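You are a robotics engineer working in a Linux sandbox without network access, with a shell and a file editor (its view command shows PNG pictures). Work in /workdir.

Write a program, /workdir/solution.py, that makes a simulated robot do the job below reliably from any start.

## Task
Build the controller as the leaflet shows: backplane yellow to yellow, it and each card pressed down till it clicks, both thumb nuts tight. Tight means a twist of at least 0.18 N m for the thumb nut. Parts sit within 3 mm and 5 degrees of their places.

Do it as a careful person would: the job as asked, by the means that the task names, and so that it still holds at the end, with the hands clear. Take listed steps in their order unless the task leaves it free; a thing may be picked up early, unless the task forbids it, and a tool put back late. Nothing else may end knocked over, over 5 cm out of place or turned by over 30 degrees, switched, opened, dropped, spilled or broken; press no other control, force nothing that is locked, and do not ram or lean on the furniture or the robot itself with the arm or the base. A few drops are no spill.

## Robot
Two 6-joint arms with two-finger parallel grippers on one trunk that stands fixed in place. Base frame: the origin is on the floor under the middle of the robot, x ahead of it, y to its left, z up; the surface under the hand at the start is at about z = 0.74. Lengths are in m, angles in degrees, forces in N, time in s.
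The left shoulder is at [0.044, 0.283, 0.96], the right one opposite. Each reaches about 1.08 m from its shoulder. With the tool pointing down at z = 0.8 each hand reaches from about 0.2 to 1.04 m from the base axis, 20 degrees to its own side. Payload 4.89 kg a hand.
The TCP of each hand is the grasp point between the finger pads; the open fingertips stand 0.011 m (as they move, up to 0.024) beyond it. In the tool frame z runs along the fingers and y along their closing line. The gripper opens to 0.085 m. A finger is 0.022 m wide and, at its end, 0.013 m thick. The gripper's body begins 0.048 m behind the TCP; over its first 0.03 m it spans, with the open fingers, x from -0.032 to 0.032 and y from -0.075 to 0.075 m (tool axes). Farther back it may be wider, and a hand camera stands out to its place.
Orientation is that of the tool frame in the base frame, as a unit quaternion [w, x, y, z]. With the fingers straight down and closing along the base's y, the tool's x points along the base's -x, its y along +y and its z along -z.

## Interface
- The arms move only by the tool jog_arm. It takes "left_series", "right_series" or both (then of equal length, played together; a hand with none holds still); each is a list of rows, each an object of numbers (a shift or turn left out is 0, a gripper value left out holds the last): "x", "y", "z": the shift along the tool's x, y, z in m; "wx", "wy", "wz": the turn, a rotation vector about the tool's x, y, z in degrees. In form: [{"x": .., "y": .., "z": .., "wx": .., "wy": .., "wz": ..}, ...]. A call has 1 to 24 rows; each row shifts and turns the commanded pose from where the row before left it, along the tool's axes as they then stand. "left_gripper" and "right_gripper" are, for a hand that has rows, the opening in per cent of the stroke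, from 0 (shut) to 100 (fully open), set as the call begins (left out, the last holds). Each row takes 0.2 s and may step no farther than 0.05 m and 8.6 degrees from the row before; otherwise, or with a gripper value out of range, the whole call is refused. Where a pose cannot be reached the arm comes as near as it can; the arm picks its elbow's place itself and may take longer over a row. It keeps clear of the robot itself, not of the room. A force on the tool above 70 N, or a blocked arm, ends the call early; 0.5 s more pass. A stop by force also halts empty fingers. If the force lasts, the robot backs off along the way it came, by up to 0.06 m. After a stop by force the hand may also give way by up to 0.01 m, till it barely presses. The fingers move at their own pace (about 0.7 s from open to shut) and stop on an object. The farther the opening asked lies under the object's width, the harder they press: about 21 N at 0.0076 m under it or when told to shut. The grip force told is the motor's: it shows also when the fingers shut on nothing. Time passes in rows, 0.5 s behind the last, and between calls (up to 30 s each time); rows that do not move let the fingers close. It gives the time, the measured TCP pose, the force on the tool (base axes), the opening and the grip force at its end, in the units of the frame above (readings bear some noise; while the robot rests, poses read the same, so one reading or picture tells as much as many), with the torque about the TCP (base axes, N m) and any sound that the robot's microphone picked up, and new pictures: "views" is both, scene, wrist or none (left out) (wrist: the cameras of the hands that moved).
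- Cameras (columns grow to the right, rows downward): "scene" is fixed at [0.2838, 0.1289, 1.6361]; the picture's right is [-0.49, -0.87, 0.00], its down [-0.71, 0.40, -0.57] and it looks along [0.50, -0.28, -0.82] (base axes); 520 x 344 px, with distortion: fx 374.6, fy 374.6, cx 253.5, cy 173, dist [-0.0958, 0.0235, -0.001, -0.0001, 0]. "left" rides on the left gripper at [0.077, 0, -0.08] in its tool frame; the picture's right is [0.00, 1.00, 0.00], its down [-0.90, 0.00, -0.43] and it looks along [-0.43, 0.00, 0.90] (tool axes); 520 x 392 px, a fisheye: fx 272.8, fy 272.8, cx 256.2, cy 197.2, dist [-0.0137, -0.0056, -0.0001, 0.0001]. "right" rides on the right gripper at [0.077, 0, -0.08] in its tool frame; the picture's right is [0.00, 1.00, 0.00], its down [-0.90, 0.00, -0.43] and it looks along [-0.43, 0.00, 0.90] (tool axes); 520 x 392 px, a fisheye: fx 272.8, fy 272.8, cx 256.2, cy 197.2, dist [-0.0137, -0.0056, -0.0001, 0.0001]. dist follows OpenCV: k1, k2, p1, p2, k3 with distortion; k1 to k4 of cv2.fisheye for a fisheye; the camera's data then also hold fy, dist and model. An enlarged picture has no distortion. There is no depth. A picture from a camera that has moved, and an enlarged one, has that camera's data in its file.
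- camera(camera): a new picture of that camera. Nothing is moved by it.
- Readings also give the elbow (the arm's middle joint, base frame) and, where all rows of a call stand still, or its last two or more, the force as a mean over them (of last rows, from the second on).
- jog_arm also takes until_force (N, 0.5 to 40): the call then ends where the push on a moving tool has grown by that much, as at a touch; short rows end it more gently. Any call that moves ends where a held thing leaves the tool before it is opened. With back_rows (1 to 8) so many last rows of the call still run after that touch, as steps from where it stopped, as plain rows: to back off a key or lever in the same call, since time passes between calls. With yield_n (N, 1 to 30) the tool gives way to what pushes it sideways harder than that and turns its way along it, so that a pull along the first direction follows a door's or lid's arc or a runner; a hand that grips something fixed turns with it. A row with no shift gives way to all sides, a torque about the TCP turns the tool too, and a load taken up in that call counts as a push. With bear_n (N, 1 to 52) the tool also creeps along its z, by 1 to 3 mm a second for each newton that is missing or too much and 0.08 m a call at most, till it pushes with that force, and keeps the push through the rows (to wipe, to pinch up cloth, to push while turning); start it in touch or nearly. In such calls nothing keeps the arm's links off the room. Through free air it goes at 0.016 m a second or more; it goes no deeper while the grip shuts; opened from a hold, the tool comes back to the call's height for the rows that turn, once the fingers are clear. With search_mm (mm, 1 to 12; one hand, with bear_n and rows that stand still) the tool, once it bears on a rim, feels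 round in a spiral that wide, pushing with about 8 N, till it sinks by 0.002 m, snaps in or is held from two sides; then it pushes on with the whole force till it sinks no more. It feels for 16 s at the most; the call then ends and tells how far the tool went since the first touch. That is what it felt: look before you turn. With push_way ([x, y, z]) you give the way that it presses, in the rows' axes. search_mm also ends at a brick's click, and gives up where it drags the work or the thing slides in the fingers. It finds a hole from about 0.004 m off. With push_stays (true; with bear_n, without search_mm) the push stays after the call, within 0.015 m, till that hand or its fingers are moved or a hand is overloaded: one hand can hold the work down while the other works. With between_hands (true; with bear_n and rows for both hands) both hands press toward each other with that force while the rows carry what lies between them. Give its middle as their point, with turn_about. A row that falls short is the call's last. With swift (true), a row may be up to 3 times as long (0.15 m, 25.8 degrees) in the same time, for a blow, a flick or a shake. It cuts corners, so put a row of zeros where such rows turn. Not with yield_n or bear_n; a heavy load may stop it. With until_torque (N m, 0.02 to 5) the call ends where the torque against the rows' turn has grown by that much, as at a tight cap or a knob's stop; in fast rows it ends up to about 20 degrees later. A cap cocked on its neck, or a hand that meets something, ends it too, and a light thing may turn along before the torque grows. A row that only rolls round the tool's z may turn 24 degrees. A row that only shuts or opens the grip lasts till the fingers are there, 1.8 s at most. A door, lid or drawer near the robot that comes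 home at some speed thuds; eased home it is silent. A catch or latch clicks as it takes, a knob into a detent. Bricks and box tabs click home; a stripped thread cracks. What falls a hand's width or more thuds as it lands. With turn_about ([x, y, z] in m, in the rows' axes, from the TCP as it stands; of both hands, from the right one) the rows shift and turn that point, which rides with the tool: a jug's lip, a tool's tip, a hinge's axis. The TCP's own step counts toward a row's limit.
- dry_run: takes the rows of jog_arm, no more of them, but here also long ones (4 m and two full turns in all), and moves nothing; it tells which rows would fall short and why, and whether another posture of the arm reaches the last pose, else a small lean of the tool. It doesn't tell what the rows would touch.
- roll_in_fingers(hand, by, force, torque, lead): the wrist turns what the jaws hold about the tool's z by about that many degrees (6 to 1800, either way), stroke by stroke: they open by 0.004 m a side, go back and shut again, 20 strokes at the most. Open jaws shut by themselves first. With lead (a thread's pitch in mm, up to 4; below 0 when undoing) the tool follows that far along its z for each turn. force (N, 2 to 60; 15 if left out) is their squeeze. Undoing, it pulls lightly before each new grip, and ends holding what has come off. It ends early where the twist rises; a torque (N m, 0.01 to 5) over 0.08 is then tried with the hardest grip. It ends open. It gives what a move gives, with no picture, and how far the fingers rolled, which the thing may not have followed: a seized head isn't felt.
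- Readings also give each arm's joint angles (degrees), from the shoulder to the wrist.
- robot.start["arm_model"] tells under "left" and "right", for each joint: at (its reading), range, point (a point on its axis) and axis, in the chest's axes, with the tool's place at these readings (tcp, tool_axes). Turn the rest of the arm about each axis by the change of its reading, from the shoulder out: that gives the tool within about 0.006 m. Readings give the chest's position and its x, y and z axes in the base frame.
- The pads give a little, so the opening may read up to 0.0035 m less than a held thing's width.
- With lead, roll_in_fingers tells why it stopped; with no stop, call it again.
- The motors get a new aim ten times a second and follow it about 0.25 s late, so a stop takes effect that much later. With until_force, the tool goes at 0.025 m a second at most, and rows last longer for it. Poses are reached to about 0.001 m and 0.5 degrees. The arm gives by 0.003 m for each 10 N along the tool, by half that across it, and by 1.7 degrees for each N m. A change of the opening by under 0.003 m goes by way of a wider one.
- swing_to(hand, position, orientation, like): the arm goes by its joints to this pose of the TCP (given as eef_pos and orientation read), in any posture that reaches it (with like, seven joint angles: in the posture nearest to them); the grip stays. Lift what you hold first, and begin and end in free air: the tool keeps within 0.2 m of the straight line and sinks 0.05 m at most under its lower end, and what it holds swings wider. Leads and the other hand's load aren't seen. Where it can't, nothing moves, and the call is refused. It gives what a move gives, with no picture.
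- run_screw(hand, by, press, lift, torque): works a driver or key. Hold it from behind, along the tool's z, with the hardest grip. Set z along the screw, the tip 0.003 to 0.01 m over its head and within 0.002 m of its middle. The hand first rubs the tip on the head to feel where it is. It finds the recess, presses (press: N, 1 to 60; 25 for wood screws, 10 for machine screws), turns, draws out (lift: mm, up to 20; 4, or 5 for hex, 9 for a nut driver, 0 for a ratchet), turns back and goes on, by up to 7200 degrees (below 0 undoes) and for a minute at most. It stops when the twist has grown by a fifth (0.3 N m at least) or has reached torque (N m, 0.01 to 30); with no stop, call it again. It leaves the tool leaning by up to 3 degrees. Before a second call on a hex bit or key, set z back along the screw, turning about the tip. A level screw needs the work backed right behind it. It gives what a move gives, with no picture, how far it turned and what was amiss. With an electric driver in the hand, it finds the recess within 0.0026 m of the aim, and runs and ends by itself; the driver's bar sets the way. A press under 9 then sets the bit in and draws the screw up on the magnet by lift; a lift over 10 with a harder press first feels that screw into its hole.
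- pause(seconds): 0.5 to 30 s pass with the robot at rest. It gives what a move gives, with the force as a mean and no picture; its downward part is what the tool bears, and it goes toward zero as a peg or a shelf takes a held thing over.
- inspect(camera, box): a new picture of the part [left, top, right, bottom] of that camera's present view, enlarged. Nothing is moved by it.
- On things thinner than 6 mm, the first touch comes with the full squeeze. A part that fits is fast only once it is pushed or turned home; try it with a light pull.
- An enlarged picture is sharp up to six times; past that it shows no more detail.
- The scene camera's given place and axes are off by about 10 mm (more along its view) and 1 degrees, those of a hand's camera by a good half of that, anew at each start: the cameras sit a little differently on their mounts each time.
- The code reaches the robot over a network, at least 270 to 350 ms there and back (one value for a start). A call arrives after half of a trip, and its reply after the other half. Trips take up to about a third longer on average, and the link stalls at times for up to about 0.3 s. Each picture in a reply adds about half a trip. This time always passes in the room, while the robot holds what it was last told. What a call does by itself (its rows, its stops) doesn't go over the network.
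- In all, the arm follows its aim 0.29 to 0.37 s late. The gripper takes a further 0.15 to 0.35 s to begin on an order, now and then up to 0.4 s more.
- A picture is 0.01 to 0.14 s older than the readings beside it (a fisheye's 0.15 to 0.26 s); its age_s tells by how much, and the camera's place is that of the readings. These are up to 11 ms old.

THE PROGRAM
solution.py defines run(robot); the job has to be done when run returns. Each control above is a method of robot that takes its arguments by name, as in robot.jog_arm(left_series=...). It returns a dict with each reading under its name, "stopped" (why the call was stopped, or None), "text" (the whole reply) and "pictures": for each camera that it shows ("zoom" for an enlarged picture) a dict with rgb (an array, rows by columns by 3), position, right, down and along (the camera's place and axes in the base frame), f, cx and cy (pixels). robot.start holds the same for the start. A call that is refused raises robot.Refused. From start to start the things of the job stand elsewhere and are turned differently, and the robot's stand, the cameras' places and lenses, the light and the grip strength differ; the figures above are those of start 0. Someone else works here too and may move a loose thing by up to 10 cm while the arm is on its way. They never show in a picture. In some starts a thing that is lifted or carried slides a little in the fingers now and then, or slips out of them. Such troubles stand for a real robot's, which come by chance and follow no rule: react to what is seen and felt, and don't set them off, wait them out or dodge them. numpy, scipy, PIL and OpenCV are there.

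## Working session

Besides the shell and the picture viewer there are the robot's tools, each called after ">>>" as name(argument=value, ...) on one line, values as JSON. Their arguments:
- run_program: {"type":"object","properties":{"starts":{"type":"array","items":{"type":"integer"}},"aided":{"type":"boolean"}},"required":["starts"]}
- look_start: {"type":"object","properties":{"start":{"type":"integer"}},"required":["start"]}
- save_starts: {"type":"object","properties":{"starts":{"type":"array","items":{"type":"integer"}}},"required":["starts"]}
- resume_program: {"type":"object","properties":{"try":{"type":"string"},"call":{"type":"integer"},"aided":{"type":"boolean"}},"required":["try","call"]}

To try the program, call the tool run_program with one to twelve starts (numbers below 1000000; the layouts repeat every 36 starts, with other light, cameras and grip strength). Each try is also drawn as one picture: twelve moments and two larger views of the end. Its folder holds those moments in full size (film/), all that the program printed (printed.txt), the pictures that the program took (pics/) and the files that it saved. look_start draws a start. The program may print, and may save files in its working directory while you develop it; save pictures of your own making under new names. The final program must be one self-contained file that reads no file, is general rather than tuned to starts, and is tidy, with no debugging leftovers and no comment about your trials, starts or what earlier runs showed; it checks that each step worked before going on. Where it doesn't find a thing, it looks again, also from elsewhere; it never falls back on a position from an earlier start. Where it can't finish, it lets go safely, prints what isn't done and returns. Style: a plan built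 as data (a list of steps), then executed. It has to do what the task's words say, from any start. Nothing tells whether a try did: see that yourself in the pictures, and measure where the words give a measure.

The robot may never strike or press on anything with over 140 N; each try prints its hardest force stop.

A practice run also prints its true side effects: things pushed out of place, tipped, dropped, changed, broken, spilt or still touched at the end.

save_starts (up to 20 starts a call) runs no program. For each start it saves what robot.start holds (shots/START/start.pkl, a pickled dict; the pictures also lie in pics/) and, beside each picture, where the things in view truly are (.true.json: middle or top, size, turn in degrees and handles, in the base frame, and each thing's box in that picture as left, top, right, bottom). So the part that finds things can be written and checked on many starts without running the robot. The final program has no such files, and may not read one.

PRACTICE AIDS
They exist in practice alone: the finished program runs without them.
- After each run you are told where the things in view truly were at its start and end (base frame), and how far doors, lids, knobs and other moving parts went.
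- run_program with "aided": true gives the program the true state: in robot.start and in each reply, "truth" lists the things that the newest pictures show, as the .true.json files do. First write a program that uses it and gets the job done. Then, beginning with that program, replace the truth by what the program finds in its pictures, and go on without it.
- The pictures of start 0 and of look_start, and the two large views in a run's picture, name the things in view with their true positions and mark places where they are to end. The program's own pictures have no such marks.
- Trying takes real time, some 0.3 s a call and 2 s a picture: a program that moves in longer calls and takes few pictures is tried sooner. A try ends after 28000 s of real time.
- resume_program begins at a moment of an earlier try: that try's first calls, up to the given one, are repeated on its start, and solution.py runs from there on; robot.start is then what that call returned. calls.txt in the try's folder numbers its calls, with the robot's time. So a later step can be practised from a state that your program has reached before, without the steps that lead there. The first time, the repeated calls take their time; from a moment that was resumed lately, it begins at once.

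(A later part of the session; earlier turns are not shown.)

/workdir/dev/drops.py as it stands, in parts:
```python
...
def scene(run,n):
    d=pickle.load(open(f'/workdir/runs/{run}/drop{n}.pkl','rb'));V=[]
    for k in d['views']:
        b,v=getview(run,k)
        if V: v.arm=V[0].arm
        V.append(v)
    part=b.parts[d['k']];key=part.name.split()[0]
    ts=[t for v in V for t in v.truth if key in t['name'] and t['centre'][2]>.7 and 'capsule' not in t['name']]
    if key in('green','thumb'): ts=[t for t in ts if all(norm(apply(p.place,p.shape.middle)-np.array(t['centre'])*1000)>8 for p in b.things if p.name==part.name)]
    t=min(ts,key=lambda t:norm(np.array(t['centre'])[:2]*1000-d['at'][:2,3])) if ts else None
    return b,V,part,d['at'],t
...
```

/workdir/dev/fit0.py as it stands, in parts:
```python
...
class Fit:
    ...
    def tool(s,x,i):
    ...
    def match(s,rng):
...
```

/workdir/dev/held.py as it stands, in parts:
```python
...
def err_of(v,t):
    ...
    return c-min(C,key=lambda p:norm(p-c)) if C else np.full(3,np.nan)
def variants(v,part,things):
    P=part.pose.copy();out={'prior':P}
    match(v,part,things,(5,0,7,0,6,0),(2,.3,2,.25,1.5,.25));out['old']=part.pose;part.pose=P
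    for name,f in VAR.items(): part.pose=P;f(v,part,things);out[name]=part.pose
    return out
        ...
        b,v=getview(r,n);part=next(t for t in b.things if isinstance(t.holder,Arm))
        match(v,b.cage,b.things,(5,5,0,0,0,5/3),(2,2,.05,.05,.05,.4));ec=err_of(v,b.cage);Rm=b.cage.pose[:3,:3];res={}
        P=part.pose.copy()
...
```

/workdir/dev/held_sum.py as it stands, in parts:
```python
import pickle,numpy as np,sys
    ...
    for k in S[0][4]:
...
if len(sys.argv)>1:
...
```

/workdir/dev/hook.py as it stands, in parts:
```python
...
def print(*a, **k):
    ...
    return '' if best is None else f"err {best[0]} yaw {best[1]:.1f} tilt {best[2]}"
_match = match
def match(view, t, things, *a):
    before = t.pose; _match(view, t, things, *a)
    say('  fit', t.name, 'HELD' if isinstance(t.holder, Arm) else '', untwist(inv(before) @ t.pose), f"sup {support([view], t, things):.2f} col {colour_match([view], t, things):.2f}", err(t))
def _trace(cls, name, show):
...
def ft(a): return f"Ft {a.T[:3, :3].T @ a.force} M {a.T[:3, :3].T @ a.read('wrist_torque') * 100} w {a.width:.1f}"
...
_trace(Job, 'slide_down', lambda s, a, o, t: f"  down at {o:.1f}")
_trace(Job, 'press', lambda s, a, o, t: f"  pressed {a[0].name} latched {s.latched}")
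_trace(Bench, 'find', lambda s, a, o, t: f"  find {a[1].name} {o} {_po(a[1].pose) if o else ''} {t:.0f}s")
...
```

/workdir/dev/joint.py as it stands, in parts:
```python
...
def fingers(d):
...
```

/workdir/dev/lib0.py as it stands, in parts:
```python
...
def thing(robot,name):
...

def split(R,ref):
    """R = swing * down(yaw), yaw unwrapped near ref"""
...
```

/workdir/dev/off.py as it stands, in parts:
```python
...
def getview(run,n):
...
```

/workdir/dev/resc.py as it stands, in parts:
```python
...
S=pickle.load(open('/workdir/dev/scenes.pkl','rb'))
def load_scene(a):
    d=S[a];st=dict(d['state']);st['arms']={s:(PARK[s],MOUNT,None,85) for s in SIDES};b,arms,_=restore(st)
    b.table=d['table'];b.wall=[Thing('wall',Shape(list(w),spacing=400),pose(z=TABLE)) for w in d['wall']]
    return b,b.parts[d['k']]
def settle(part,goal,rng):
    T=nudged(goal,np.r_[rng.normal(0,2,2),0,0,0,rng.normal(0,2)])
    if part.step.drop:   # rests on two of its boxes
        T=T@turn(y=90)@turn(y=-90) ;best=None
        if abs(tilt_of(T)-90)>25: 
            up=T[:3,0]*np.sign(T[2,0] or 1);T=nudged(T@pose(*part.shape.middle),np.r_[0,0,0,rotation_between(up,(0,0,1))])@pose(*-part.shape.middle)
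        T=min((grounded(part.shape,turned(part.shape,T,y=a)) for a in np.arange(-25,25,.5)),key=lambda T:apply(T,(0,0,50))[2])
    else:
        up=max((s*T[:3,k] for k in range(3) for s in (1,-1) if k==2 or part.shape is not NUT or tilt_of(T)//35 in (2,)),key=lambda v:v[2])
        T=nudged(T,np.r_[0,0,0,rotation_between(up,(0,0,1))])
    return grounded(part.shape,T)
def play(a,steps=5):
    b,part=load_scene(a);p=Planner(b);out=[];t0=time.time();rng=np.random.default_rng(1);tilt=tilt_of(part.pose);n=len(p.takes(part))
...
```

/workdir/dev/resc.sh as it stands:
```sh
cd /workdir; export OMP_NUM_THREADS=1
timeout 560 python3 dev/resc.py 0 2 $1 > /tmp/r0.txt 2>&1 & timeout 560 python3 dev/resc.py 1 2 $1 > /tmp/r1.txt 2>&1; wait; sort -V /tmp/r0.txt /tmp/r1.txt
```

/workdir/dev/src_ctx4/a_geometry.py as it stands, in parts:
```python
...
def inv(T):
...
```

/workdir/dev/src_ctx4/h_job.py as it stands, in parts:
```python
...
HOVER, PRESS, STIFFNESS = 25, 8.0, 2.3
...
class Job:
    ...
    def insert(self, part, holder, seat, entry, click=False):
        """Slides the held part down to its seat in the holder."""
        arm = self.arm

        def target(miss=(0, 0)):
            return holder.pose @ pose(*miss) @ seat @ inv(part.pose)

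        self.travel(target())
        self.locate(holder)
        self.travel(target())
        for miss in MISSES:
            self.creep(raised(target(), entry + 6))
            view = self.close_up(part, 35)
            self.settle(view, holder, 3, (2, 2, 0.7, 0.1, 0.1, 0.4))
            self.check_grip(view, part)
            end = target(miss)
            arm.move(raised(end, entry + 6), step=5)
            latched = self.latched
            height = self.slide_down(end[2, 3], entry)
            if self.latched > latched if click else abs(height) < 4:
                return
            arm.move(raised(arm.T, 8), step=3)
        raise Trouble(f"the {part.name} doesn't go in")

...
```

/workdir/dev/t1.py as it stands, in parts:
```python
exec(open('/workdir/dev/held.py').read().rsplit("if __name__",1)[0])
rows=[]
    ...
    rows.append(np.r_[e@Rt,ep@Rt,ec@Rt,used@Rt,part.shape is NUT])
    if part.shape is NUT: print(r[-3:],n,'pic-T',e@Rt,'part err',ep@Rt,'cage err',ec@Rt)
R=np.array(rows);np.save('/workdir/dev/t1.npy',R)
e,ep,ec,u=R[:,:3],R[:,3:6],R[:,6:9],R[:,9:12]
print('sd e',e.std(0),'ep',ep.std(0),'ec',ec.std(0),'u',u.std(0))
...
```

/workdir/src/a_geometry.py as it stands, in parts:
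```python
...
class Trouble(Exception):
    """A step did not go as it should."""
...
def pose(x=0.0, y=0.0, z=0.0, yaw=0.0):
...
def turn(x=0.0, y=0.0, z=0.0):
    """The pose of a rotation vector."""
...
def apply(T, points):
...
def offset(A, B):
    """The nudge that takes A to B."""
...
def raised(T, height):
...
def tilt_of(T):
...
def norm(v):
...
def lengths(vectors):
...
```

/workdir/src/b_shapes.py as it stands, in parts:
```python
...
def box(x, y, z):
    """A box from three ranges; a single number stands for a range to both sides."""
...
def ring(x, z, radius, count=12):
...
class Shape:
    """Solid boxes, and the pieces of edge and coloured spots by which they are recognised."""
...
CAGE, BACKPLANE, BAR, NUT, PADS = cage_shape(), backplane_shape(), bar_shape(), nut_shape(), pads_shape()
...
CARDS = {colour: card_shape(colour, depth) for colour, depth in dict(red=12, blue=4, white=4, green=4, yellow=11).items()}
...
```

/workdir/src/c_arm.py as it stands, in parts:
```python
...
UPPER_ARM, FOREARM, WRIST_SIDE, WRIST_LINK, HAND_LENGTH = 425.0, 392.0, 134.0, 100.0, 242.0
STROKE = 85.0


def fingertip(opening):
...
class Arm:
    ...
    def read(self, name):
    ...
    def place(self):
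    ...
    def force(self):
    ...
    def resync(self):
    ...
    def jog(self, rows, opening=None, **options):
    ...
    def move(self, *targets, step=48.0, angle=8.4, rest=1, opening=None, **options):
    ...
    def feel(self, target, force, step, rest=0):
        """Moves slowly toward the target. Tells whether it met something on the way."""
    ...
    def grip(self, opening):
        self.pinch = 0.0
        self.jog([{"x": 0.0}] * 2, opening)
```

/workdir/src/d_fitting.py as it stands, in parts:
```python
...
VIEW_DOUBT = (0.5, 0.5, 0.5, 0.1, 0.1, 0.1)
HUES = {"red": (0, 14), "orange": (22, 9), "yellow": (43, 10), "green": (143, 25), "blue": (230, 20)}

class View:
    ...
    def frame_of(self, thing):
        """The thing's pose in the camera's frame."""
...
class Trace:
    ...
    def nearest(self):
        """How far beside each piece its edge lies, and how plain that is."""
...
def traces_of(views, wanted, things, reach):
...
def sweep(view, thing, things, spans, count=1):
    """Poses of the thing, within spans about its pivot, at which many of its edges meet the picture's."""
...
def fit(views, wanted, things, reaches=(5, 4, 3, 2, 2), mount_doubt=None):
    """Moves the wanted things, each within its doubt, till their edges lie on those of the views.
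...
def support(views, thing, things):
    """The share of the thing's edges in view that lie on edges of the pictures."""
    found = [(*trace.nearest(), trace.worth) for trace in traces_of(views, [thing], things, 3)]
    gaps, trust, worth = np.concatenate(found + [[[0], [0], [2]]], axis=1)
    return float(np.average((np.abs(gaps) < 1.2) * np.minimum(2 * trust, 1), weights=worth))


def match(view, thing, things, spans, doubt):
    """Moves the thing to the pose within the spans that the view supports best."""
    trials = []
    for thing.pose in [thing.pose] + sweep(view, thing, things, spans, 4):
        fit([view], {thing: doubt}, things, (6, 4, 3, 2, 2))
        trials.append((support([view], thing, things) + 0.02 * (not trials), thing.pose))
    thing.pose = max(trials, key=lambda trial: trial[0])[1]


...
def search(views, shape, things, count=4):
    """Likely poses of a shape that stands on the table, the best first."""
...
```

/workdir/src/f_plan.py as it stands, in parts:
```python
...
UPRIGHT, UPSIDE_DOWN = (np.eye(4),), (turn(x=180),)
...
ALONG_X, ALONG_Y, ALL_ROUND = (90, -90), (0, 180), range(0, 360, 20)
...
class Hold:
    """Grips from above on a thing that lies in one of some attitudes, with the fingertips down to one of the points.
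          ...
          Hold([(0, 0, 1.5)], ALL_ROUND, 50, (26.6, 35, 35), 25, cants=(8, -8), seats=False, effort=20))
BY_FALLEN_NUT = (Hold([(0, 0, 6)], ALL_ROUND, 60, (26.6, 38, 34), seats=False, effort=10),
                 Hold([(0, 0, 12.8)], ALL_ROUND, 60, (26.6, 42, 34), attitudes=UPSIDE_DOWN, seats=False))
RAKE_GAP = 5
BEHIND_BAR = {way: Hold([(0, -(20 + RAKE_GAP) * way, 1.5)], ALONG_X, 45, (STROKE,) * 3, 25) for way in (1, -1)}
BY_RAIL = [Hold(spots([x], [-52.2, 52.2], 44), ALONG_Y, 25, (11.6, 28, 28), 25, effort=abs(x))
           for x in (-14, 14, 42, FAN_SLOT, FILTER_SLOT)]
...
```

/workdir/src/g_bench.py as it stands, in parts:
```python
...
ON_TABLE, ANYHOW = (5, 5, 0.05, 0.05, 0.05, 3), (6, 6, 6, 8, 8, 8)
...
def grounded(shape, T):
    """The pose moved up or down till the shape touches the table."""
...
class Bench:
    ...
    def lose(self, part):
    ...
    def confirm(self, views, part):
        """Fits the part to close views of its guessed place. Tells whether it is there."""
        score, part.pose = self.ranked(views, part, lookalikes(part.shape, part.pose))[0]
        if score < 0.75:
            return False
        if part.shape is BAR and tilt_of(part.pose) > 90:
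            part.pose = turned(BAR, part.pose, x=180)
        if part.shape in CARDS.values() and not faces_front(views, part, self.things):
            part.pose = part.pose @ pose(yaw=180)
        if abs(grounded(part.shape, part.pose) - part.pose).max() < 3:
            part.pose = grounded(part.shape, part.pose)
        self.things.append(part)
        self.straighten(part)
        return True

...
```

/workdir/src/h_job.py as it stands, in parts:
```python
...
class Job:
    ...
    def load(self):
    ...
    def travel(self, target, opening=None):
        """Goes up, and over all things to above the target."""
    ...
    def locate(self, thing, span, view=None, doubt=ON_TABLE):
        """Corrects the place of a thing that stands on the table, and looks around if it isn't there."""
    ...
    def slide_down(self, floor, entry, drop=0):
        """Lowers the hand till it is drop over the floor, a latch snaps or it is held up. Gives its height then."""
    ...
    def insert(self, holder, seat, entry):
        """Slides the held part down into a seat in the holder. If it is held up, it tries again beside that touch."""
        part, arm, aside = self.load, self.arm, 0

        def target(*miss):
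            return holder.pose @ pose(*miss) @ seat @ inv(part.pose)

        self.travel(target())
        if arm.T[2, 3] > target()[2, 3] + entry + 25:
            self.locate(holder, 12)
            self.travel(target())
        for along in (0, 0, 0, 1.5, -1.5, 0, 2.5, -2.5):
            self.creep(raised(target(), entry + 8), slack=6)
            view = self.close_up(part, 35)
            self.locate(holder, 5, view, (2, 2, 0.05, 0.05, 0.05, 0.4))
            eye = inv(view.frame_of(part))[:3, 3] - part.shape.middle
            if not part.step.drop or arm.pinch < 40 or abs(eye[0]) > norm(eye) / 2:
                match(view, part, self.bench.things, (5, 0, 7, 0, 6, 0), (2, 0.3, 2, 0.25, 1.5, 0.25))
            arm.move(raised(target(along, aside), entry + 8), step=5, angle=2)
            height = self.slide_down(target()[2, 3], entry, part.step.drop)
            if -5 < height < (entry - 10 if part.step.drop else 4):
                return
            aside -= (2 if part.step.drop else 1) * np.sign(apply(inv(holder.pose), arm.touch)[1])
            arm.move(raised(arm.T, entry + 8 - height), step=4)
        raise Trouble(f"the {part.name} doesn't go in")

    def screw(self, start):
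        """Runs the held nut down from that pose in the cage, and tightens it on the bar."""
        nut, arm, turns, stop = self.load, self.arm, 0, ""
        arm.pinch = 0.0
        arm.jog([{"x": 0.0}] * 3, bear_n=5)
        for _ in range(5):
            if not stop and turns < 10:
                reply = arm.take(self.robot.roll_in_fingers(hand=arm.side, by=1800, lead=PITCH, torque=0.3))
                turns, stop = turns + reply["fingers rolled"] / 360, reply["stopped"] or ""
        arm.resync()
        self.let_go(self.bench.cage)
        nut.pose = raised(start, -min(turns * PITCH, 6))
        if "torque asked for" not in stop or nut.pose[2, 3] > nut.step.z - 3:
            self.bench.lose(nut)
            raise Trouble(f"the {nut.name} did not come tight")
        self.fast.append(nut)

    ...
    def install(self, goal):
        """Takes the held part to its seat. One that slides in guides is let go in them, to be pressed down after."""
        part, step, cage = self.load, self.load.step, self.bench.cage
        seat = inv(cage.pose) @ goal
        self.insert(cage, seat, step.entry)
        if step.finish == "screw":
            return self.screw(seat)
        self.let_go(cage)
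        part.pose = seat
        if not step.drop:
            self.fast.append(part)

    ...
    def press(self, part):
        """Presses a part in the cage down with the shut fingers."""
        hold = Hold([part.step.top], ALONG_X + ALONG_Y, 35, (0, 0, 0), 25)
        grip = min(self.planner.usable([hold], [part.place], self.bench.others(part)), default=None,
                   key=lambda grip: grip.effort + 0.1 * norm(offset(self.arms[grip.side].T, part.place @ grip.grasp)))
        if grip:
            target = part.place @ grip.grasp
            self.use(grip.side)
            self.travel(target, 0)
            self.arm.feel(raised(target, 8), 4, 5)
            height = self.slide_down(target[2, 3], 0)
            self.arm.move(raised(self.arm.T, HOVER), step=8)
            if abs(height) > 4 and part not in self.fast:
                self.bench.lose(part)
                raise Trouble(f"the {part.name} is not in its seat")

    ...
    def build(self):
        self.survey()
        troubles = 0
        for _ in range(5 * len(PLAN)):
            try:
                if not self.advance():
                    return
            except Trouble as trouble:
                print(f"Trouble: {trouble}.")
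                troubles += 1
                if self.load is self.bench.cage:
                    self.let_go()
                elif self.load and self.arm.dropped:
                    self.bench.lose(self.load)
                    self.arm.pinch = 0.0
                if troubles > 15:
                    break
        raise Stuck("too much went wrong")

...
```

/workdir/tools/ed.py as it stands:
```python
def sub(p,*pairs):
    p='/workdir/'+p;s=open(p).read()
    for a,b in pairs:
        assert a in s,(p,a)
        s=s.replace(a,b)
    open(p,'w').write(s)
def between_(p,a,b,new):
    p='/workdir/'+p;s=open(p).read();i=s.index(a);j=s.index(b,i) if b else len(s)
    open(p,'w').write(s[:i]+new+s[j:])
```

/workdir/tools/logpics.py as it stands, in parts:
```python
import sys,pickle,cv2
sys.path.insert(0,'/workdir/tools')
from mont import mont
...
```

```bash
cd /workdir && python3 - <<'E'
import sys; sys.path.insert(0,'/workdir/tools')
from ed import *
sub('dev/held.py',("ec=err_of(v,b.cage);","ec=err_of(v,b.cage)-offset(v.arm.T,v.tool)[:3];"),
 ("    match(v,part,things,(5,0,7,0,6,0),(2,.3,2,.25,1.5,.25));out['old']=part.pose;part.pose=P\n",""))
E
cat > dev/held_var.py <<'E'
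def slide(v,part,things,doubt,bonus=.06,S=(0,6)):
    down=-v.tool[2,:3]*(1,0,1);down/=norm(down);P=part.pose;trials=[]
    for s in S:
        part.pose=pose(*down*s)@P
        fit([v],{part:doubt},things,(8,6,4,3,2,2));trials.append((support([v],part,things)+bonus*(s==0),part.pose))
    part.pose=max(trials,key=lambda t:t[0])[1]
VAR={'old':lambda *a:match(*a,(5,0,7,0,6,0),(2,.3,2,.25,1.5,.25)),
 'm':lambda *a:match(*a,(2,0,7,0,0,0),(1,.3,1,.25,.05,.25)),
 'a':lambda *a:slide(*a,(1,.3,1,.2,.05,.2)),'b':lambda *a:slide(*a,(2,.3,.4,.2,.05,.2)),'c':lambda *a:slide(*a,(.5,.3,.5,.2,.05,.2)),'d':lambda *a:slide(*a,(2,.3,2,.2,.05,.2))}
E
export OMP_NUM_THREADS=1; time (python3 dev/held.py 0 2 & python3 dev/held.py 1 2; wait); python3 dev/held_sum.py
```

```text
card 114 cage rms [0.9 1.2]
   prior  rms [0.7, 1.42, 1.59, 0.0, 0.0, 0.0] max [1.8, 4.5, 6.7, 0.0, 0.0, 0.0] mean z 0.01
   old    rms [0.64, 1.22, 1.12, 0.78, 0.18, 0.11] max [1.6, 5.6, 5.3, 3.4, 0.5, 0.3] mean z -0.24
   m      rms [0.64, 1.4, 1.22, 0.0, 0.18, 0.1] max [1.6, 6.4, 5.0, 0.0, 0.6, 0.3] mean z -0.28
   a      rms [0.65, 1.05, 0.89, 0.0, 0.14, 0.08] max [1.6, 4.6, 2.4, 0.0, 0.5, 0.2] mean z -0.2
   b      rms [0.66, 0.91, 0.92, 0.0, 0.14, 0.08] max [1.6, 4.7, 3.2, 0.0, 0.5, 0.2] mean z -0.22
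   c      rms [0.66, 1.34, 1.42, 0.0, 0.14, 0.08] max [1.6, 4.6, 7.9, 0.0, 0.4, 0.2] mean z -0.39
   d      rms [0.65, 1.12, 1.03, 0.0, 0.14, 0.08] max [1.6, 3.6, 3.8, 0.0, 0.5, 0.2] mean z -0.17
filter 13 cage rms [1.  1.3]
   prior  rms [0.44, 1.14, 0.99, 0.0, 0.0, 0.0] max [0.7, 2.0, 2.3, 0.0, 0.0, 0.0] mean z -0.65
   old    rms [0.47, 1.73, 2.78, 1.41, 0.17, 0.08] max [0.8, 3.4, 7.3, 3.2, 0.4, 0.2] mean z -1.87
   m      rms [0.48, 1.13, 1.55, 0.0, 0.16, 0.06] max [0.8, 3.0, 3.1, 0.0, 0.4, 0.1] mean z -1.02
   a      rms [0.47, 0.83, 0.97, 0.0, 0.13, 0.06] max [0.8, 1.4, 1.7, 0.0, 0.3, 0.1] mean z -0.75
   b      rms [0.48, 0.69, 0.97, 0.0, 0.13, 0.05] max [0.8, 1.4, 2.0, 0.0, 0.3, 0.1] mean z -0.68
   c      rms [0.48, 1.03, 1.05, 0.0, 0.13, 0.05] max [0.8, 2.0, 2.3, 0.0, 0.3, 0.1] mean z -0.79
   d      rms [0.47, 0.9, 1.24, 0.0, 0.13, 0.06] max [0.8, 1.8, 2.5, 0.0, 0.3, 0.1] mean z -0.77
fan 13 cage rms [0.6 0.8]
   prior  rms [0.48, 0.84, 0.67, 0.0, 0.0, 0.0] max [0.9, 1.7, 1.3, 0.0, 0.0, 0.0] mean z -0.31
   old    rms [0.4, 0.65, 0.75, 0.34, 0.14, 0.09] max [0.7, 1.4, 1.4, 0.8, 0.2, 0.2] mean z -0.13
   m      rms [0.4, 0.73, 0.66, 0.0, 0.14, 0.08] max [0.7, 1.5, 1.0, 0.0, 0.3, 0.2] mean z -0.29
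   a      rms [0.4, 0.75, 0.69, 0.0, 0.11, 0.07] max [0.7, 1.5, 1.0, 0.0, 0.2, 0.1] mean z -0.31
   b      rms [0.4, 0.78, 0.64, 0.0, 0.11, 0.07] max [0.8, 1.5, 1.2, 0.0, 0.2, 0.1] mean z -0.31
   c      rms [0.4, 0.74, 0.65, 0.0, 0.11, 0.07] max [0.7, 1.5, 1.3, 0.0, 0.2, 0.1] mean z -0.34
   d      rms [0.41, 0.74, 0.71, 0.0, 0.11, 0.07] max [0.7, 1.5, 1.1, 0.0, 0.2, 0.1] mean z -0.29
backplane 22 cage rms [0.8 0.9]
   prior  rms [0.54, 1.34, 1.16, 0.0, 0.0, 0.0] max [1.0, 3.8, 2.5, 0.0, 0.0, 0.0] mean z 0.84
   old    rms [0.55, 0.65, 1.16, 0.57, 0.12, 0.09] max [0.9, 1.5, 3.0, 2.4, 0.2, 0.3] mean z 0.83
   m      rms [0.55, 0.63, 1.17, 0.0, 0.12, 0.09] max [0.9, 1.5, 3.0, 0.0, 0.2, 0.3] mean z 0.88
   a      rms [0.55, 1.27, 1.17, 0.0, 0.1, 0.07] max [0.9, 5.2, 3.0, 0.0, 0.2, 0.2] mean z 0.89
   b      rms [0.55, 1.28, 1.16, 0.0, 0.1, 0.07] max [0.9, 5.2, 2.7, 0.0, 0.2, 0.2] mean z 0.88
   c      rms [0.55, 1.19, 1.17, 0.0, 0.1, 0.07] max [0.9, 4.6, 2.9, 0.0, 0.2, 0.2] mean z 0.89
   d      rms [0.55, 1.28, 1.17, 0.0, 0.1, 0.07] max [0.9, 5.2, 3.0, 0.0, 0.2, 0.2] mean z 0.89
bar 14 cage rms [1. 1.]
   prior  rms [17.1, 0.5, 1.29, 0.0, 0.0, 0.0] max [63.8, 1.0, 2.8, 0.0, 0.0, 0.0] mean z 0.78
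   old    rms [15.63, 0.49, 1.53, 0.01, 0.64, 0.12] max [58.4, 1.1, 3.2, 0.0, 1.2, 0.2] mean z 0.49
   m      rms [16.61, 0.49, 1.32, 0.01, 0.0, 0.1] max [62.1, 1.1, 2.9, 0.0, 0.0, 0.2] mean z 0.73
   a      rms [17.08, 0.5, 1.3, 0.01, 0.0, 0.09] max [63.8, 1.1, 2.9, 0.0, 0.0, 0.1] mean z 0.72
   b      rms [17.5, 0.49, 1.27, 0.01, 0.0, 0.09] max [65.4, 1.1, 2.9, 0.0, 0.0, 0.2] mean z 0.76
   c      rms [17.09, 0.5, 1.27, 0.01, 0.0, 0.1] max [63.8, 1.1, 2.9, 0.0, 0.0, 0.2] mean z 0.75
   d      rms [17.5, 0.49, 1.73, 0.01, 0.0, 0.09] max [65.4, 1.1, 3.7, 0.0, 0.0, 0.2] mean z 1.02
nut 27 cage rms [1.1 1.2]
   prior  rms [0.74, 0.75, 0.82, 0.0, 0.0, 0.0] max [1.6, 1.5, 2.2, 0.0, 0.0, 0.0] mean z -0.13
   old    rms [0.76, 0.89, 1.34, 0.6, 0.75, 0.0] max [2.3, 2.6, 2.9, 2.4, 2.4, 0.0] mean z 0.88
   m      rms [0.72, 0.71, 1.29, 0.01, 0.01, 0.0] max [1.6, 1.6, 2.7, 0.0, 0.0, 0.0] mean z 0.77
   a      rms [0.62, 0.61, 0.94, 0.01, 0.01, 0.0] max [1.3, 1.2, 1.8, 0.0, 0.0, 0.0] mean z 0.34
   b      rms [0.64, 0.74, 0.82, 0.01, 0.01, 0.0] max [1.5, 1.3, 2.1, 0.0, 0.0, 0.0] mean z 0.02
   c      rms [0.67, 0.69, 0.89, 0.01, 0.01, 0.0] max [1.5, 1.3, 2.1, 0.0, 0.0, 0.0] mean z 0.11
   d      rms [0.6, 0.58, 1.08, 0.01, 0.01, 0.0] max [1.2, 1.3, 2.1, 0.0, 0.0, 0.0] mean z 0.6
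real	3m17.647s
user	6m28.737s
sys	0m1.198s
```

```bash
cd /workdir && export OMP_NUM_THREADS=1 && cat > dev/t2.py <<'E'
exec(open('/workdir/dev/off.py').read())
import re
C=[]
for f in sorted(glob.glob('/workdir/runs/030_*/log.txt')):
    for l in open(f):
        m=re.search(r'v(\d+)\]\s+fit thumb nut  \[.*sup (\S+)',l)
        if m and float(m.group(2))>.3: C.append((f.split('/')[-2],int(m.group(1))))
V=[]
for r,n in C[::2]:
    b,v=getview(r,n);t=min((t for t in b.things if t.shape is NUT and not t.holder),key=lambda t:norm(t.place[:3,3]-v.tool[:3,3]))
    match(v,t,b.things,(12,12,0,0,0,0),ON_TABLE);V.append((v,t,b.things,t.pose.copy(),support([v],t,b.things)))
print(len(V),'old',np.percentile([x[4] for x in V],[0,10,50]))
def shape(rt,rb,rh,zt=13.6,zb=5,n=12):
    wheel = [box(x, y, (zb, zt)) for x, y in ((11.8, 4.3), (4.3, 11.8), (8.8, 8.8))]
    rings = [ring(0, z, *size) for z, *size in ((zt, rt, n), (zb, rb, n), (zt, rh, 8), (0, 6.5), (0, 3.5, 8))]
    return Shape(wheel + [box(4.4, 4.4, (0, 5))], sum(rings, []),3.5)
def score(*a,**k):
    S=shape(*a,**k);out=[]
    for v,t,things,P,_ in V:
        t.shape,t.pose=S,P;fit([v],{t:(5,5,.05,.05,.05,30)},things,(6,4,3,2,2));out.append(support([v],t,things))
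    print(a,k,np.percentile(out,[0,10,50]),np.mean(out).round(3),flush=True)
for rt in (12.8,13,13.2,13.4): score(rt,13.3,3.5)
for rb in (13,13.6): score(13.2,rb,3.5)
for rh in (3.3,3.7): score(13.2,13.3,rh)
for zt in (13.2,14): score(13.2,13.3,3.5,zt=zt)
for rt in (12.8,13): score(rt,13.1,3.5,n=24)
E
python3 dev/t2.py
```

```text
50 old [0.45 0.49 0.69]
(12.8, 13.3, 3.5) {} [0.36 0.44 0.63] 0.619
(13, 13.3, 3.5) {} [0.37 0.49 0.61] 0.618
(13.2, 13.3, 3.5) {} [0.26 0.41 0.54] 0.549
(13.4, 13.3, 3.5) {} [0.4  0.46 0.64] 0.644
(13.2, 13, 3.5) {} [0.22 0.37 0.53] 0.525
(13.2, 13.6, 3.5) {} [0.4  0.46 0.58] 0.609
(13.2, 13.3, 3.3) {} [0.23 0.36 0.55] 0.536
(13.2, 13.3, 3.7) {} [0.26 0.46 0.61] 0.603
(13.2, 13.3, 3.5) {'zt': 13.2} [0.27 0.4  0.56] 0.56
(13.2, 13.3, 3.5) {'zt': 14} [0.37 0.48 0.59] 0.609
(12.8, 13.1, 3.5) {'n': 24} [0.47 0.53 0.62] 0.611
(13, 13.1, 3.5) {'n': 24} [0.42 0.51 0.59] 0.607
```

```bash
cd /workdir && export OMP_NUM_THREADS=1 && python3 - <<'E'
s=open('dev/t2.py').read().split('for rt in (12.8,13,13.2')[0]
exec(s)
for rt in (13.5,13.65,13.8): score(rt,13.7,3.8)
for rb in (13.5,13.9): score(13.65,rb,3.8)
for rh in (3.6,4): score(13.65,13.7,rh)
for zt in (13.2,14): score(13.65,13.7,3.8,zt=zt)
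for zb in (4.5,5.5): score(13.65,13.7,3.8,zb=zb)
score(12.8,13.7,3.8);score(12.6,13.7,3.8)
E
```

```text
50 old [0.45 0.49 0.69]
(13.5, 13.7, 3.8) {} [0.47 0.55 0.73] 0.71
(13.65, 13.7, 3.8) {} [0.43 0.48 0.63] 0.647
(13.8, 13.7, 3.8) {} [0.4  0.44 0.54] 0.543
(13.65, 13.5, 3.8) {} [0.45 0.56 0.64] 0.653
(13.65, 13.9, 3.8) {} [0.38 0.42 0.56] 0.599
(13.65, 13.7, 3.6) {} [0.43 0.49 0.68] 0.679
(13.65, 13.7, 4) {} [0.42 0.49 0.61] 0.623
(13.65, 13.7, 3.8) {'zt': 13.2} [0.47 0.51 0.65] 0.644
(13.65, 13.7, 3.8) {'zt': 14} [0.29 0.46 0.59] 0.606
(13.65, 13.7, 3.8) {'zb': 4.5} [0.35 0.49 0.64] 0.645
(13.65, 13.7, 3.8) {'zb': 5.5} [0.4  0.5  0.62] 0.633
(12.8, 13.7, 3.8) {} [0.44 0.49 0.66] 0.64
(12.6, 13.7, 3.8) {} [0.36 0.42 0.54] 0.561
```

```bash
cd /workdir && python3 - <<'E'
import sys; sys.path.insert(0,'/workdir/tools')
from ed import *
sub('src/d_fitting.py',
('"yellow": (43, 10)','"yellow": (46, 13)'),
("""    found = [(*trace.nearest(), trace.worth) for trace in traces_of(views, [thing], things, 3)]
    gaps, trust, worth = np.concatenate(found + [[[0], [0], [2]]], axis=1)
    return float(np.average((np.abs(gaps) < 1.2) * np.minimum(2 * trust, 1), weights=worth))


def match(view, thing, things, spans, doubt):
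    \"\"\"Moves the thing to the pose within the spans that the view supports best.\"\"\"
    trials = []
    for thing.pose in [thing.pose] + sweep(view, thing, things, spans, 4):
        fit([view], {thing: doubt}, things, (6, 4, 3, 2, 2))
        trials.append((support([view], thing, things) + 0.02 * (not trials), thing.pose))
    thing.pose = max(trials, key=lambda trial: trial[0])[1]
""","""    found = [(*trace.nearest(), trace.worth, lengths(trace.slope)) for trace in traces_of(views, [thing], things, 3)]
    gaps, trust, worth, scale = np.concatenate(found + [[[0], [0], [2], [0]]], axis=1)
    return float(np.average((np.abs(gaps) < np.clip(0.35 * scale, 1.2, 2)) * np.minimum(2 * trust, 1), weights=worth))


def best_fit(view, thing, things, rivals, doubt, handicap):
    \"\"\"Fits the thing from its pose and from the rival ones, and keeps what the view supports best.\"\"\"
    trials = []
    for thing.pose in [thing.pose] + rivals:
        fit([view], {thing: doubt}, things, (7, 5, 4, 3, 2, 2))
        trials.append((support([view], thing, things) - handicap * bool(trials), thing.pose))
    thing.pose = max(trials, key=lambda trial: trial[0])[1]


def match(view, thing, things, spans, doubt):
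    \"\"\"Moves the thing to the pose within the spans that the view supports best.\"\"\"
    best_fit(view, thing, things, sweep(view, thing, things, spans, 4), doubt, 0.02)


def match_held(view, part, things):
    \"\"\"Finds how a part lies in the fingers. Where the view tells little of that, it allows only for a slide downward.\"\"\"
    eye = inv(view.frame_of(part))[:3, 3] - part.shape.middle
    if part.shape is NUT or part.step.drop and abs(eye[0]) < norm(eye) / 2:
        slid = pose(*view.tool[2, :3] * (-6, 0, -6)) @ part.pose
        best_fit(view, part, things, [slid], (2, 0.3, 0.5, 0.2, 0.05, 0.2), 0.06)
    else:
        match(view, part, things, (5, 0, 7, 0, 6, 0), (2, 0.3, 2, 0.25, 1.5, 0.25))
"""))
sub('src/h_job.py',
("""            eye = inv(view.frame_of(part))[:3, 3] - part.shape.middle
            if not part.step.drop or arm.pinch < 40 or abs(eye[0]) > norm(eye) / 2:
                match(view, part, self.bench.things, (5, 0, 7, 0, 6, 0), (2, 0.3, 2, 0.25, 1.5, 0.25))
""","""            match_held(view, part, self.bench.things)
"""),
("""        self.travel(target())
        if arm.T[2, 3] > target()[2, 3] + entry + 25:
            self.locate(holder, 12)
            self.travel(target())
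""","""        self.travel(raised(target(), entry + HOVER))
        if arm.T[2, 3] > target()[2, 3] + entry + HOVER + 1:
            self.locate(holder, 12)
            self.travel(raised(target(), entry + HOVER))
"""),
("""    def screw(self, start):
        \"\"\"Runs the held nut down from that pose in the cage, and tightens it on the bar.\"\"\"
        nut, arm, turns, stop = self.load, self.arm, 0, ""
        arm.pinch = 0.0
        arm.jog([{"x": 0.0}] * 3, bear_n=5)
""","""    def catch_thread(self, seat):
        \"\"\"Sets the held nut on its stud and turns it, till a light pull shows that the thread has caught.\"\"\"
        nut, arm = self.load, self.arm
        for attempt in range(6):
            self.insert(self.bench.cage, seat, 0)
            if attempt > 1:
                arm.jog(STILL, bear_n=6, search_mm=3)
            arm.jog([{"wz": -20.0}] * 3 + [{"wz": 20.0}] * 7 + STILL, bear_n=5, turn_about=list(nut.pose[:3, 3] / 1000))
            arm.resync()
            arm.move(raised(arm.T, 5), step=1, rest=3)
            if arm.force[2] < -2:
                return
        raise Trouble(f"the thread of the {nut.name} doesn't catch")

    def screw(self, start):
        \"\"\"Runs the held nut down from that pose in the cage, and tightens it on the bar.\"\"\"
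        nut, arm, turns, stop = self.load, self.arm, 0, ""
        arm.pinch = 0.0
        arm.jog(STILL, bear_n=5)
"""),
("""        self.insert(cage, seat, step.entry)
        if step.finish == "screw":
            return self.screw(seat)
""","""        if step.finish == "screw":
            self.catch_thread(seat)
            return self.screw(seat)
        self.insert(cage, seat, step.entry)
"""),
("""                    self.bench.lose(self.load)
                    self.arm.pinch = 0.0
""","""                    self.bench.lose(self.load)
                    self.arm.grip(self.planner.grip.hold.release)
"""))
sub('src/c_arm.py',("""STROKE = 85.0
""","""STROKE = 85.0
STILL = [{"x": 0.0}] * 2
"""),("""self.jog([{"x": 0.0}] * 2, opening)""","self.jog(STILL, opening)"))
sub('dev/hook.py',("""_match = match
def match(view, t, things, *a):
    before = t.pose; _match(view, t, things, *a)""","""_match = best_fit
def best_fit(view, t, things, *a):
    before = t.pose; _match(view, t, things, *a)"""),
("_trace(Job, 'press',","""_trace(Job, 'catch_thread', lambda s, a, o, t: f"  caught {ft(s.arm)}")
_trace(Job, 'press',"""))
E
sed -n '/whi/,$p' runs/030_start154/log.txt | sed -n '/install white/,/install yellow/p' | cut -c1-175
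```

```text
[203 518s v38] == install white card right lean 10 w 12 from [841.  64. 745.] yaw -90 tilt 0 to [ 798. -152.  754.] yaw -84 tilt 0 (0s)
[207 531s v39]   fit card rack  [ 0.4 -0.  -0.   0.   0.  -0.1] sup 0.63 col 0.68 
[210 538s v40]   fit white card  [-0.2 -0.1  0.1  0.  -0.5 -0.3] sup 0.67 col 0.54 err [0.3 0.2 0.4] yaw -0.5 tilt 1
[213 545s v40]   grip 0 Ft [0.1 0.1 0.5] M [-1.2 -0.  -0.8] w 12.0
[217 552s v41]   fit cage  [-0.  -0.1  0.   0.  -0.1 -0. ] sup 0.84 col 1.00 err [0.8 0.9 0.3] yaw -0.4 tilt 0
[217 552s v41]   fit white card HELD [-0.   2.9  1.1  0.7  0.1  0.1] sup 0.75 col 0.31 err [ 2.1 -0.1 -0.2] yaw -0.3 tilt 0
[220 561s v41]   down at 12.8
[221 563s v41]    ! heard: pop
[221 563s v41]   grip 16 Ft [-0.5  0.2 -0.2] M [-1.2 -1.1 -1.8] w 15.9
[226 573s v41]    ! heard: snap
[226 573s v41]   touch 7.6 short F [-0.3 -0.1  0.2]
[226 573s v41]   ease False Ft [ 0.3 -0.1 -0.2] M [ 1.9  1.2 -1. ] w 0.1
[226 573s v41]   down at 1.7
[227 575s v41]   pressed white card latched 3
[231 583s v41]   touch 6.8 short F [0.7 0.4 1.4]
[237 594s v41]   ease False Ft [ 1.3  0.1 -8.7] M [ 6.  10.6  1. ] w 0.1
[237 594s v41]   down at 0.4
[238 596s v41]   pressed white card latched 3
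[242 604s v41]    ! heard: snap
[242 604s v41]   touch 5.8 short F [-0.5 -1.7  1.1]
[242 604s v41]   ease False Ft [ 0.7 -1.6 -1.1] M [ 5.8  2.6 -1. ] w 0.1
[242 604s v41]   down at 0.3
[243 606s v41]   pressed blue card latched 4
[243 606s v41] == install green card right lean 15 w 12 from [841.  98. 745.] yaw -90 tilt 0 to [ 800. -180.  754.] yaw -84 tilt 0 (0s)
[246 610s v42]   fit card rack  [ 0.8 -1.  -0.   0.   0.   0.1] sup 0.60 col 0.58 
[249 617s v43]   fit green card  [-0.8  0.9 -0.1  0.   0.1 -0.1] sup 0.72 col 0.95 err [ 0.5 -0.4  0.2] yaw -0.2 tilt 1
[252 624s v43]   grip 0 Ft [0.2 0.3 0.6] M [-2.5  4.  -5.5] w 12.3
[256 632s v44]   fit cage  [ 0.7 -0.   0.   0.  -0.1  0.1] sup 0.81 col 1.00 err [0.8 0.3 0.3] yaw -0.3 tilt 0
[256 632s v44]   fit green card HELD [-0.4  1.1  0.   0.4  0.2 -0.1] sup 0.71 col 0.59 err [ 0.2 -0.8 -0.2] yaw -0.5 tilt 0
[259 641s v44]   down at 12.9
[260 643s v44]   grip 16 Ft [-0.8  0.  -0.1] M [ 0.3 -0.9 -3.2] w 16.0
[265 653s v44]    ! heard: snap
[265 653s v44]   touch 7.0 short F [ 0.1  0.2 -0.3]
[265 653s v44]   ease False Ft [-0.1  0.2  0.3] M [ 0.1 -1.  -3. ] w 0.0
[265 653s v44]   down at 1.0
[266 655s v44]   pressed green card latched 5
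[266 655s v44] == install green card left lean 30 w 12 from [840. 199. 745.] yaw -90 tilt 0 to [ 803. -209.  754.] yaw -84 tilt 0 (0s)
[270 664s v45]   fit card rack  [-0.7 -0.2 -0.   0.   0.1  0. ] sup 0.75 col 0.24 
[273 670s v46]   fit green card  [-0.7  0.6 -0.6 -0.1  0.7 -0.1] sup 0.94 col 0.90 err [ 0.1 -0.3 -0.3] yaw -0.2 tilt 1
[276 678s v46]   grip 0 Ft [0.3 0.2 0.7] M [ 3.4 -0.1  3.8] w 12.1
[280 688s v47]   fit cage  [ 0.2  0.3  0.1 -0.  -0.1 -0.2] sup 0.72 col 0.00 err [1.2 0.2 0.3] yaw -0.5 tilt 0
[280 688s v47]   fit green card HELD [ 0.1  2.2 -0.1  1.5 -0.  -0. ] sup 0.77 col 0.53 err [-0.4  0.3  0.2] yaw -0.3 tilt 0
[283 696s v47]   down at 13.1
[284 698s v47]    ! heard: pop
[284 698s v47]   grip 16 Ft [ 0.2  0.1 -0.1] M [2.7 0.2 0.8] w 15.9
[289 708s v47]    ! heard: snap
[289 708s v47]   touch 10.2 short F [ 0.2  0.9 -0.2]
[289 708s v47]   ease False Ft [-0.1  0.9  0.3] M [ 0.2 -3.  -0.2] w 0.2
[289 708s v47]   down at 4.2
[290 710s v47] >> Trouble: the green card is not in its seat.
[303 735s v52]     ranked [(1.08, 1), (1.0, 4), (0.81, 8), (0.79, 7), (0.76, 98)] 8s
[303 735s v52]     ranked [(1.08, 1), (1.08, 1), (1.08, 1), (1.07, 1), (1.07, 1)] 18s
[303 735s v52]   guesses green card at [ 803.5 -208.9  790. ]: ['[ 803. -210.  755.] yaw -85 tilt 1', '[ 763. -228.  804.] yaw -84 tilt 100', '[ 833. -255.  832.] yaw 10 tilt 
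[313 780s v57]     ranked [(0.88, 1), (0.83, 2), (0.82, 1), (0.81, 1), (0.81, 2)] 5s
[313 780s v57]   confirm green card True [ 803. -209.  755.] yaw -84 tilt 0 holder cage err [-0.4 -0.9 -1.2] yaw -0.4 tilt 0 5s
[316 792s v57]   touch 7.0 short F [ 0.2  0.4 -0.6]
[322 803s v57]   ease True Ft [ 1.2  0.1 -7.8] M [8.  0.8 0. ] w 0.3
[323 804s v57]   touch 7.0 short F [-0.5 -0.5  1.6]
[328 813s v57]   ease False Ft [ 1.3 -0.2 -8.2] M [ 6.9  1.7 -2. ] w 0.3
[328 813s v57]   down at 1.1
[329 815s v57]   pressed green card latched 5
[333 823s v57]   touch 7.3 short F [ 0.2  0.  -0.3]
[339 834s v57]   ease True Ft [ 1.5 -0.3 -7.6] M [ 6.3 -2.4 -1. ] w 0.3
[340 836s v57]   touch 7.3 short F [0.2 0.5 0.9]
[346 846s v57]   ease False Ft [  1.6   1.1 -10.3] M [ 5.7  3.6 -1. ] w 0.3
[346 846s v57]   down at 1.6
[347 848s v57]   pressed green card latched 5
[351 856s v57]    ! heard: snap
[351 856s v57]   touch 7.4 short F [-0.6 -0.3  0.5]
[351 856s v57]   ease False Ft [ 0.6 -0.2 -0.5] M [ 0.1 -1.   3. ] w 0.3
[351 856s v57]   down at 1.6
[352 858s v57]   pressed green card latched 6
[352 858s v57] == install yellow card right lean 25 w 12 from [839. 166. 745.] yaw -90 tilt 0 to [ 805. -237.  755.] yaw -84 tilt 0 (0s)
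```

```bash
cd /workdir && python3 - <<'E'
import sys; sys.path.insert(0,'/workdir/tools')
from ed import *
sub('src/h_job.py',
("""            self.arm.feel(raised(target, 8), 4, 5)
            height = self.slide_down(target[2, 3], 0)
            self.arm.move(raised(self.arm.T, HOVER), step=8)
            if abs(height) > 4 and part not in self.fast:
""","""            latched = self.latched
            self.arm.feel(raised(target, 8), 4, 5)
            height = self.slide_down(target[2, 3], 0)
            self.arm.move(raised(self.arm.T, HOVER), step=8)
            if abs(height) > 4 and self.latched <= latched and part not in self.fast:
"""))
sub('src/f_plan.py',
("""BY_FALLEN_NUT = (Hold([(0, 0, 6)], ALL_ROUND, 60, (26.6, 38, 34), seats=False, effort=10),
                 Hold([(0, 0, 12.8)], ALL_ROUND, 60, (26.6, 42, 34), attitudes=UPSIDE_DOWN, seats=False))
""","""BY_FALLEN_NUT = (Hold([(0, 0, 6)], ALL_ROUND, 60, (26.6, 38, 34), seats=False, effort=10),
                 Hold([(0, 0, 12.8)], ALL_ROUND, 60, (26.6, 42, 34), attitudes=UPSIDE_DOWN, seats=False),
                 *(Hold([apply(turn(x=-tilt), (0, 0, -depth)) + (0, 0, 9.3) for depth in (4, 8)], ALONG_X, 60, (26.6, 38, 34),
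                        attitudes=[turn(x=tilt)], seats=False, effort=10) for tilt in range(30, 180, 30)))
"""))
sub('src/g_bench.py',
("""        if part.shape in CARDS.values() and not faces_front""","""        if part.shape is NUT:
            part.pose = part.pose @ pose(yaw=-np.degrees(np.arctan2(*part.pose[2, :2])))
        if part.shape in CARDS.values() and not faces_front"""))
sub('dev/resc.py',("    return b,b.parts[d['k']]","    part=b.parts[d['k']]\n    if part.shape is NUT: part.pose=canon(part.pose)\n    return b,part"),
("def load_scene","def canon(T): return T@pose(yaw=-np.degrees(np.arctan2(*T[2,:2])))\ndef load_scene"),
("    return grounded(part.shape,T)\n","    return grounded(part.shape,canon(T) if part.shape is NUT else T)\n"),
("""        up=max((s*T[:3,k] for k in range(3) for s in (1,-1) if k==2 or part.shape is not NUT or tilt_of(T)//35 in (2,)),key=lambda v:v[2])
""","""        up=max((s*T[:3,k] for k in range(3) for s in (1,-1)),key=lambda v:v[2])
        if part.shape is NUT: T=canon(T);up=T[:3,2] if tilt_of(T)<72 else -T[:3,2] if tilt_of(T)>108 else T[:3,1]
"""))
E
export OMP_NUM_THREADS=1; python3 - <<'E'
import pickle
S=pickle.load(open('/workdir/dev/scenes.pkl','rb'))
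print(','.join(k for k,d in S.items() if d['k']>=10))
E
cat dev/resc.sh; cat dev/mkscenes.py
```

```text
0.4,9.4,29/15v17,29/15v28,29/29v17
cd /workdir; export OMP_NUM_THREADS=1
timeout 560 python3 dev/resc.py 0 2 $1 > /tmp/r0.txt 2>&1 & timeout 560 python3 dev/resc.py 1 2 $1 > /tmp/r1.txt 2>&1; wait; sort -V /tmp/r0.txt /tmp/r1.txt
"""collects fallen-part scenes into dev/scenes.pkl: name -> dict(state, table, wall, k)"""
exec(open('/workdir/dev/drops.py').read().split("if __name__")[0])
exec(open('/workdir/dev/plan_all.py').read().split("if __name__")[0].split('\n',1)[1])
import re
def dump(b,part):
    def h(t): return None if t.holder is None else b.things.index(t.holder)
    names={id(v):k for k,v in globals().items() if isinstance(v,Shape)}|{id(v):f"CARDS['{k}']" for k,v in CARDS.items()}
    things=[(t.name,names[id(t.shape)],t.pose.copy(),h(t),b.parts.index(t) if t in b.parts else None) for t in b.things]
    return dict(state=dict(things=things,arms={},side='left'),table=b.table,wall=[w.shape.boxes for w in b.wall],k=b.parts.index(part))
S={}
for f in sorted(glob.glob('/workdir/dev/found*.*.pkl')):
    a=f.split('found')[1][:-4];s,n=a.split('.');b,V,part,at,t=scene(f'027_start{s}',n);m=prepared(int(s));b.table,b.wall=m.table,m.wall
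    part.pose=pickle.load(open(f,'rb'))[0];b.things.append(part);b.straighten(part)
    if part in b.astray(): S[a]=dump(b,part)
for f in sorted(glob.glob('/workdir/runs/*/log.txt')):
    run=f.split('/')[-2]
    if int(run[:3])<29: continue
    for l in open(f):
        m=re.match(r'\[(\d+) \d+s v(\d+)\] +confirm (.*?) True .*?holder None (?:err \[(.*?)\])?',l)
        if not m or m.group(4) and norm(np.array(m.group(4).split(),float))>4: continue
        try: b,arms=getstate(run,int(m.group(1)))
        except FileNotFoundError: continue
        b.wall=prepared(int(run.split('start')[1])%36).wall
        part=b.things[-1]
        if part in b.astray(): S[f"{run[1:3]}/{run.split('start')[1]}v{m.group(2)}"]=dump(b,part)
pickle.dump(S,open('/workdir/dev/scenes.pkl','wb'));print(len(S),list(S))
```

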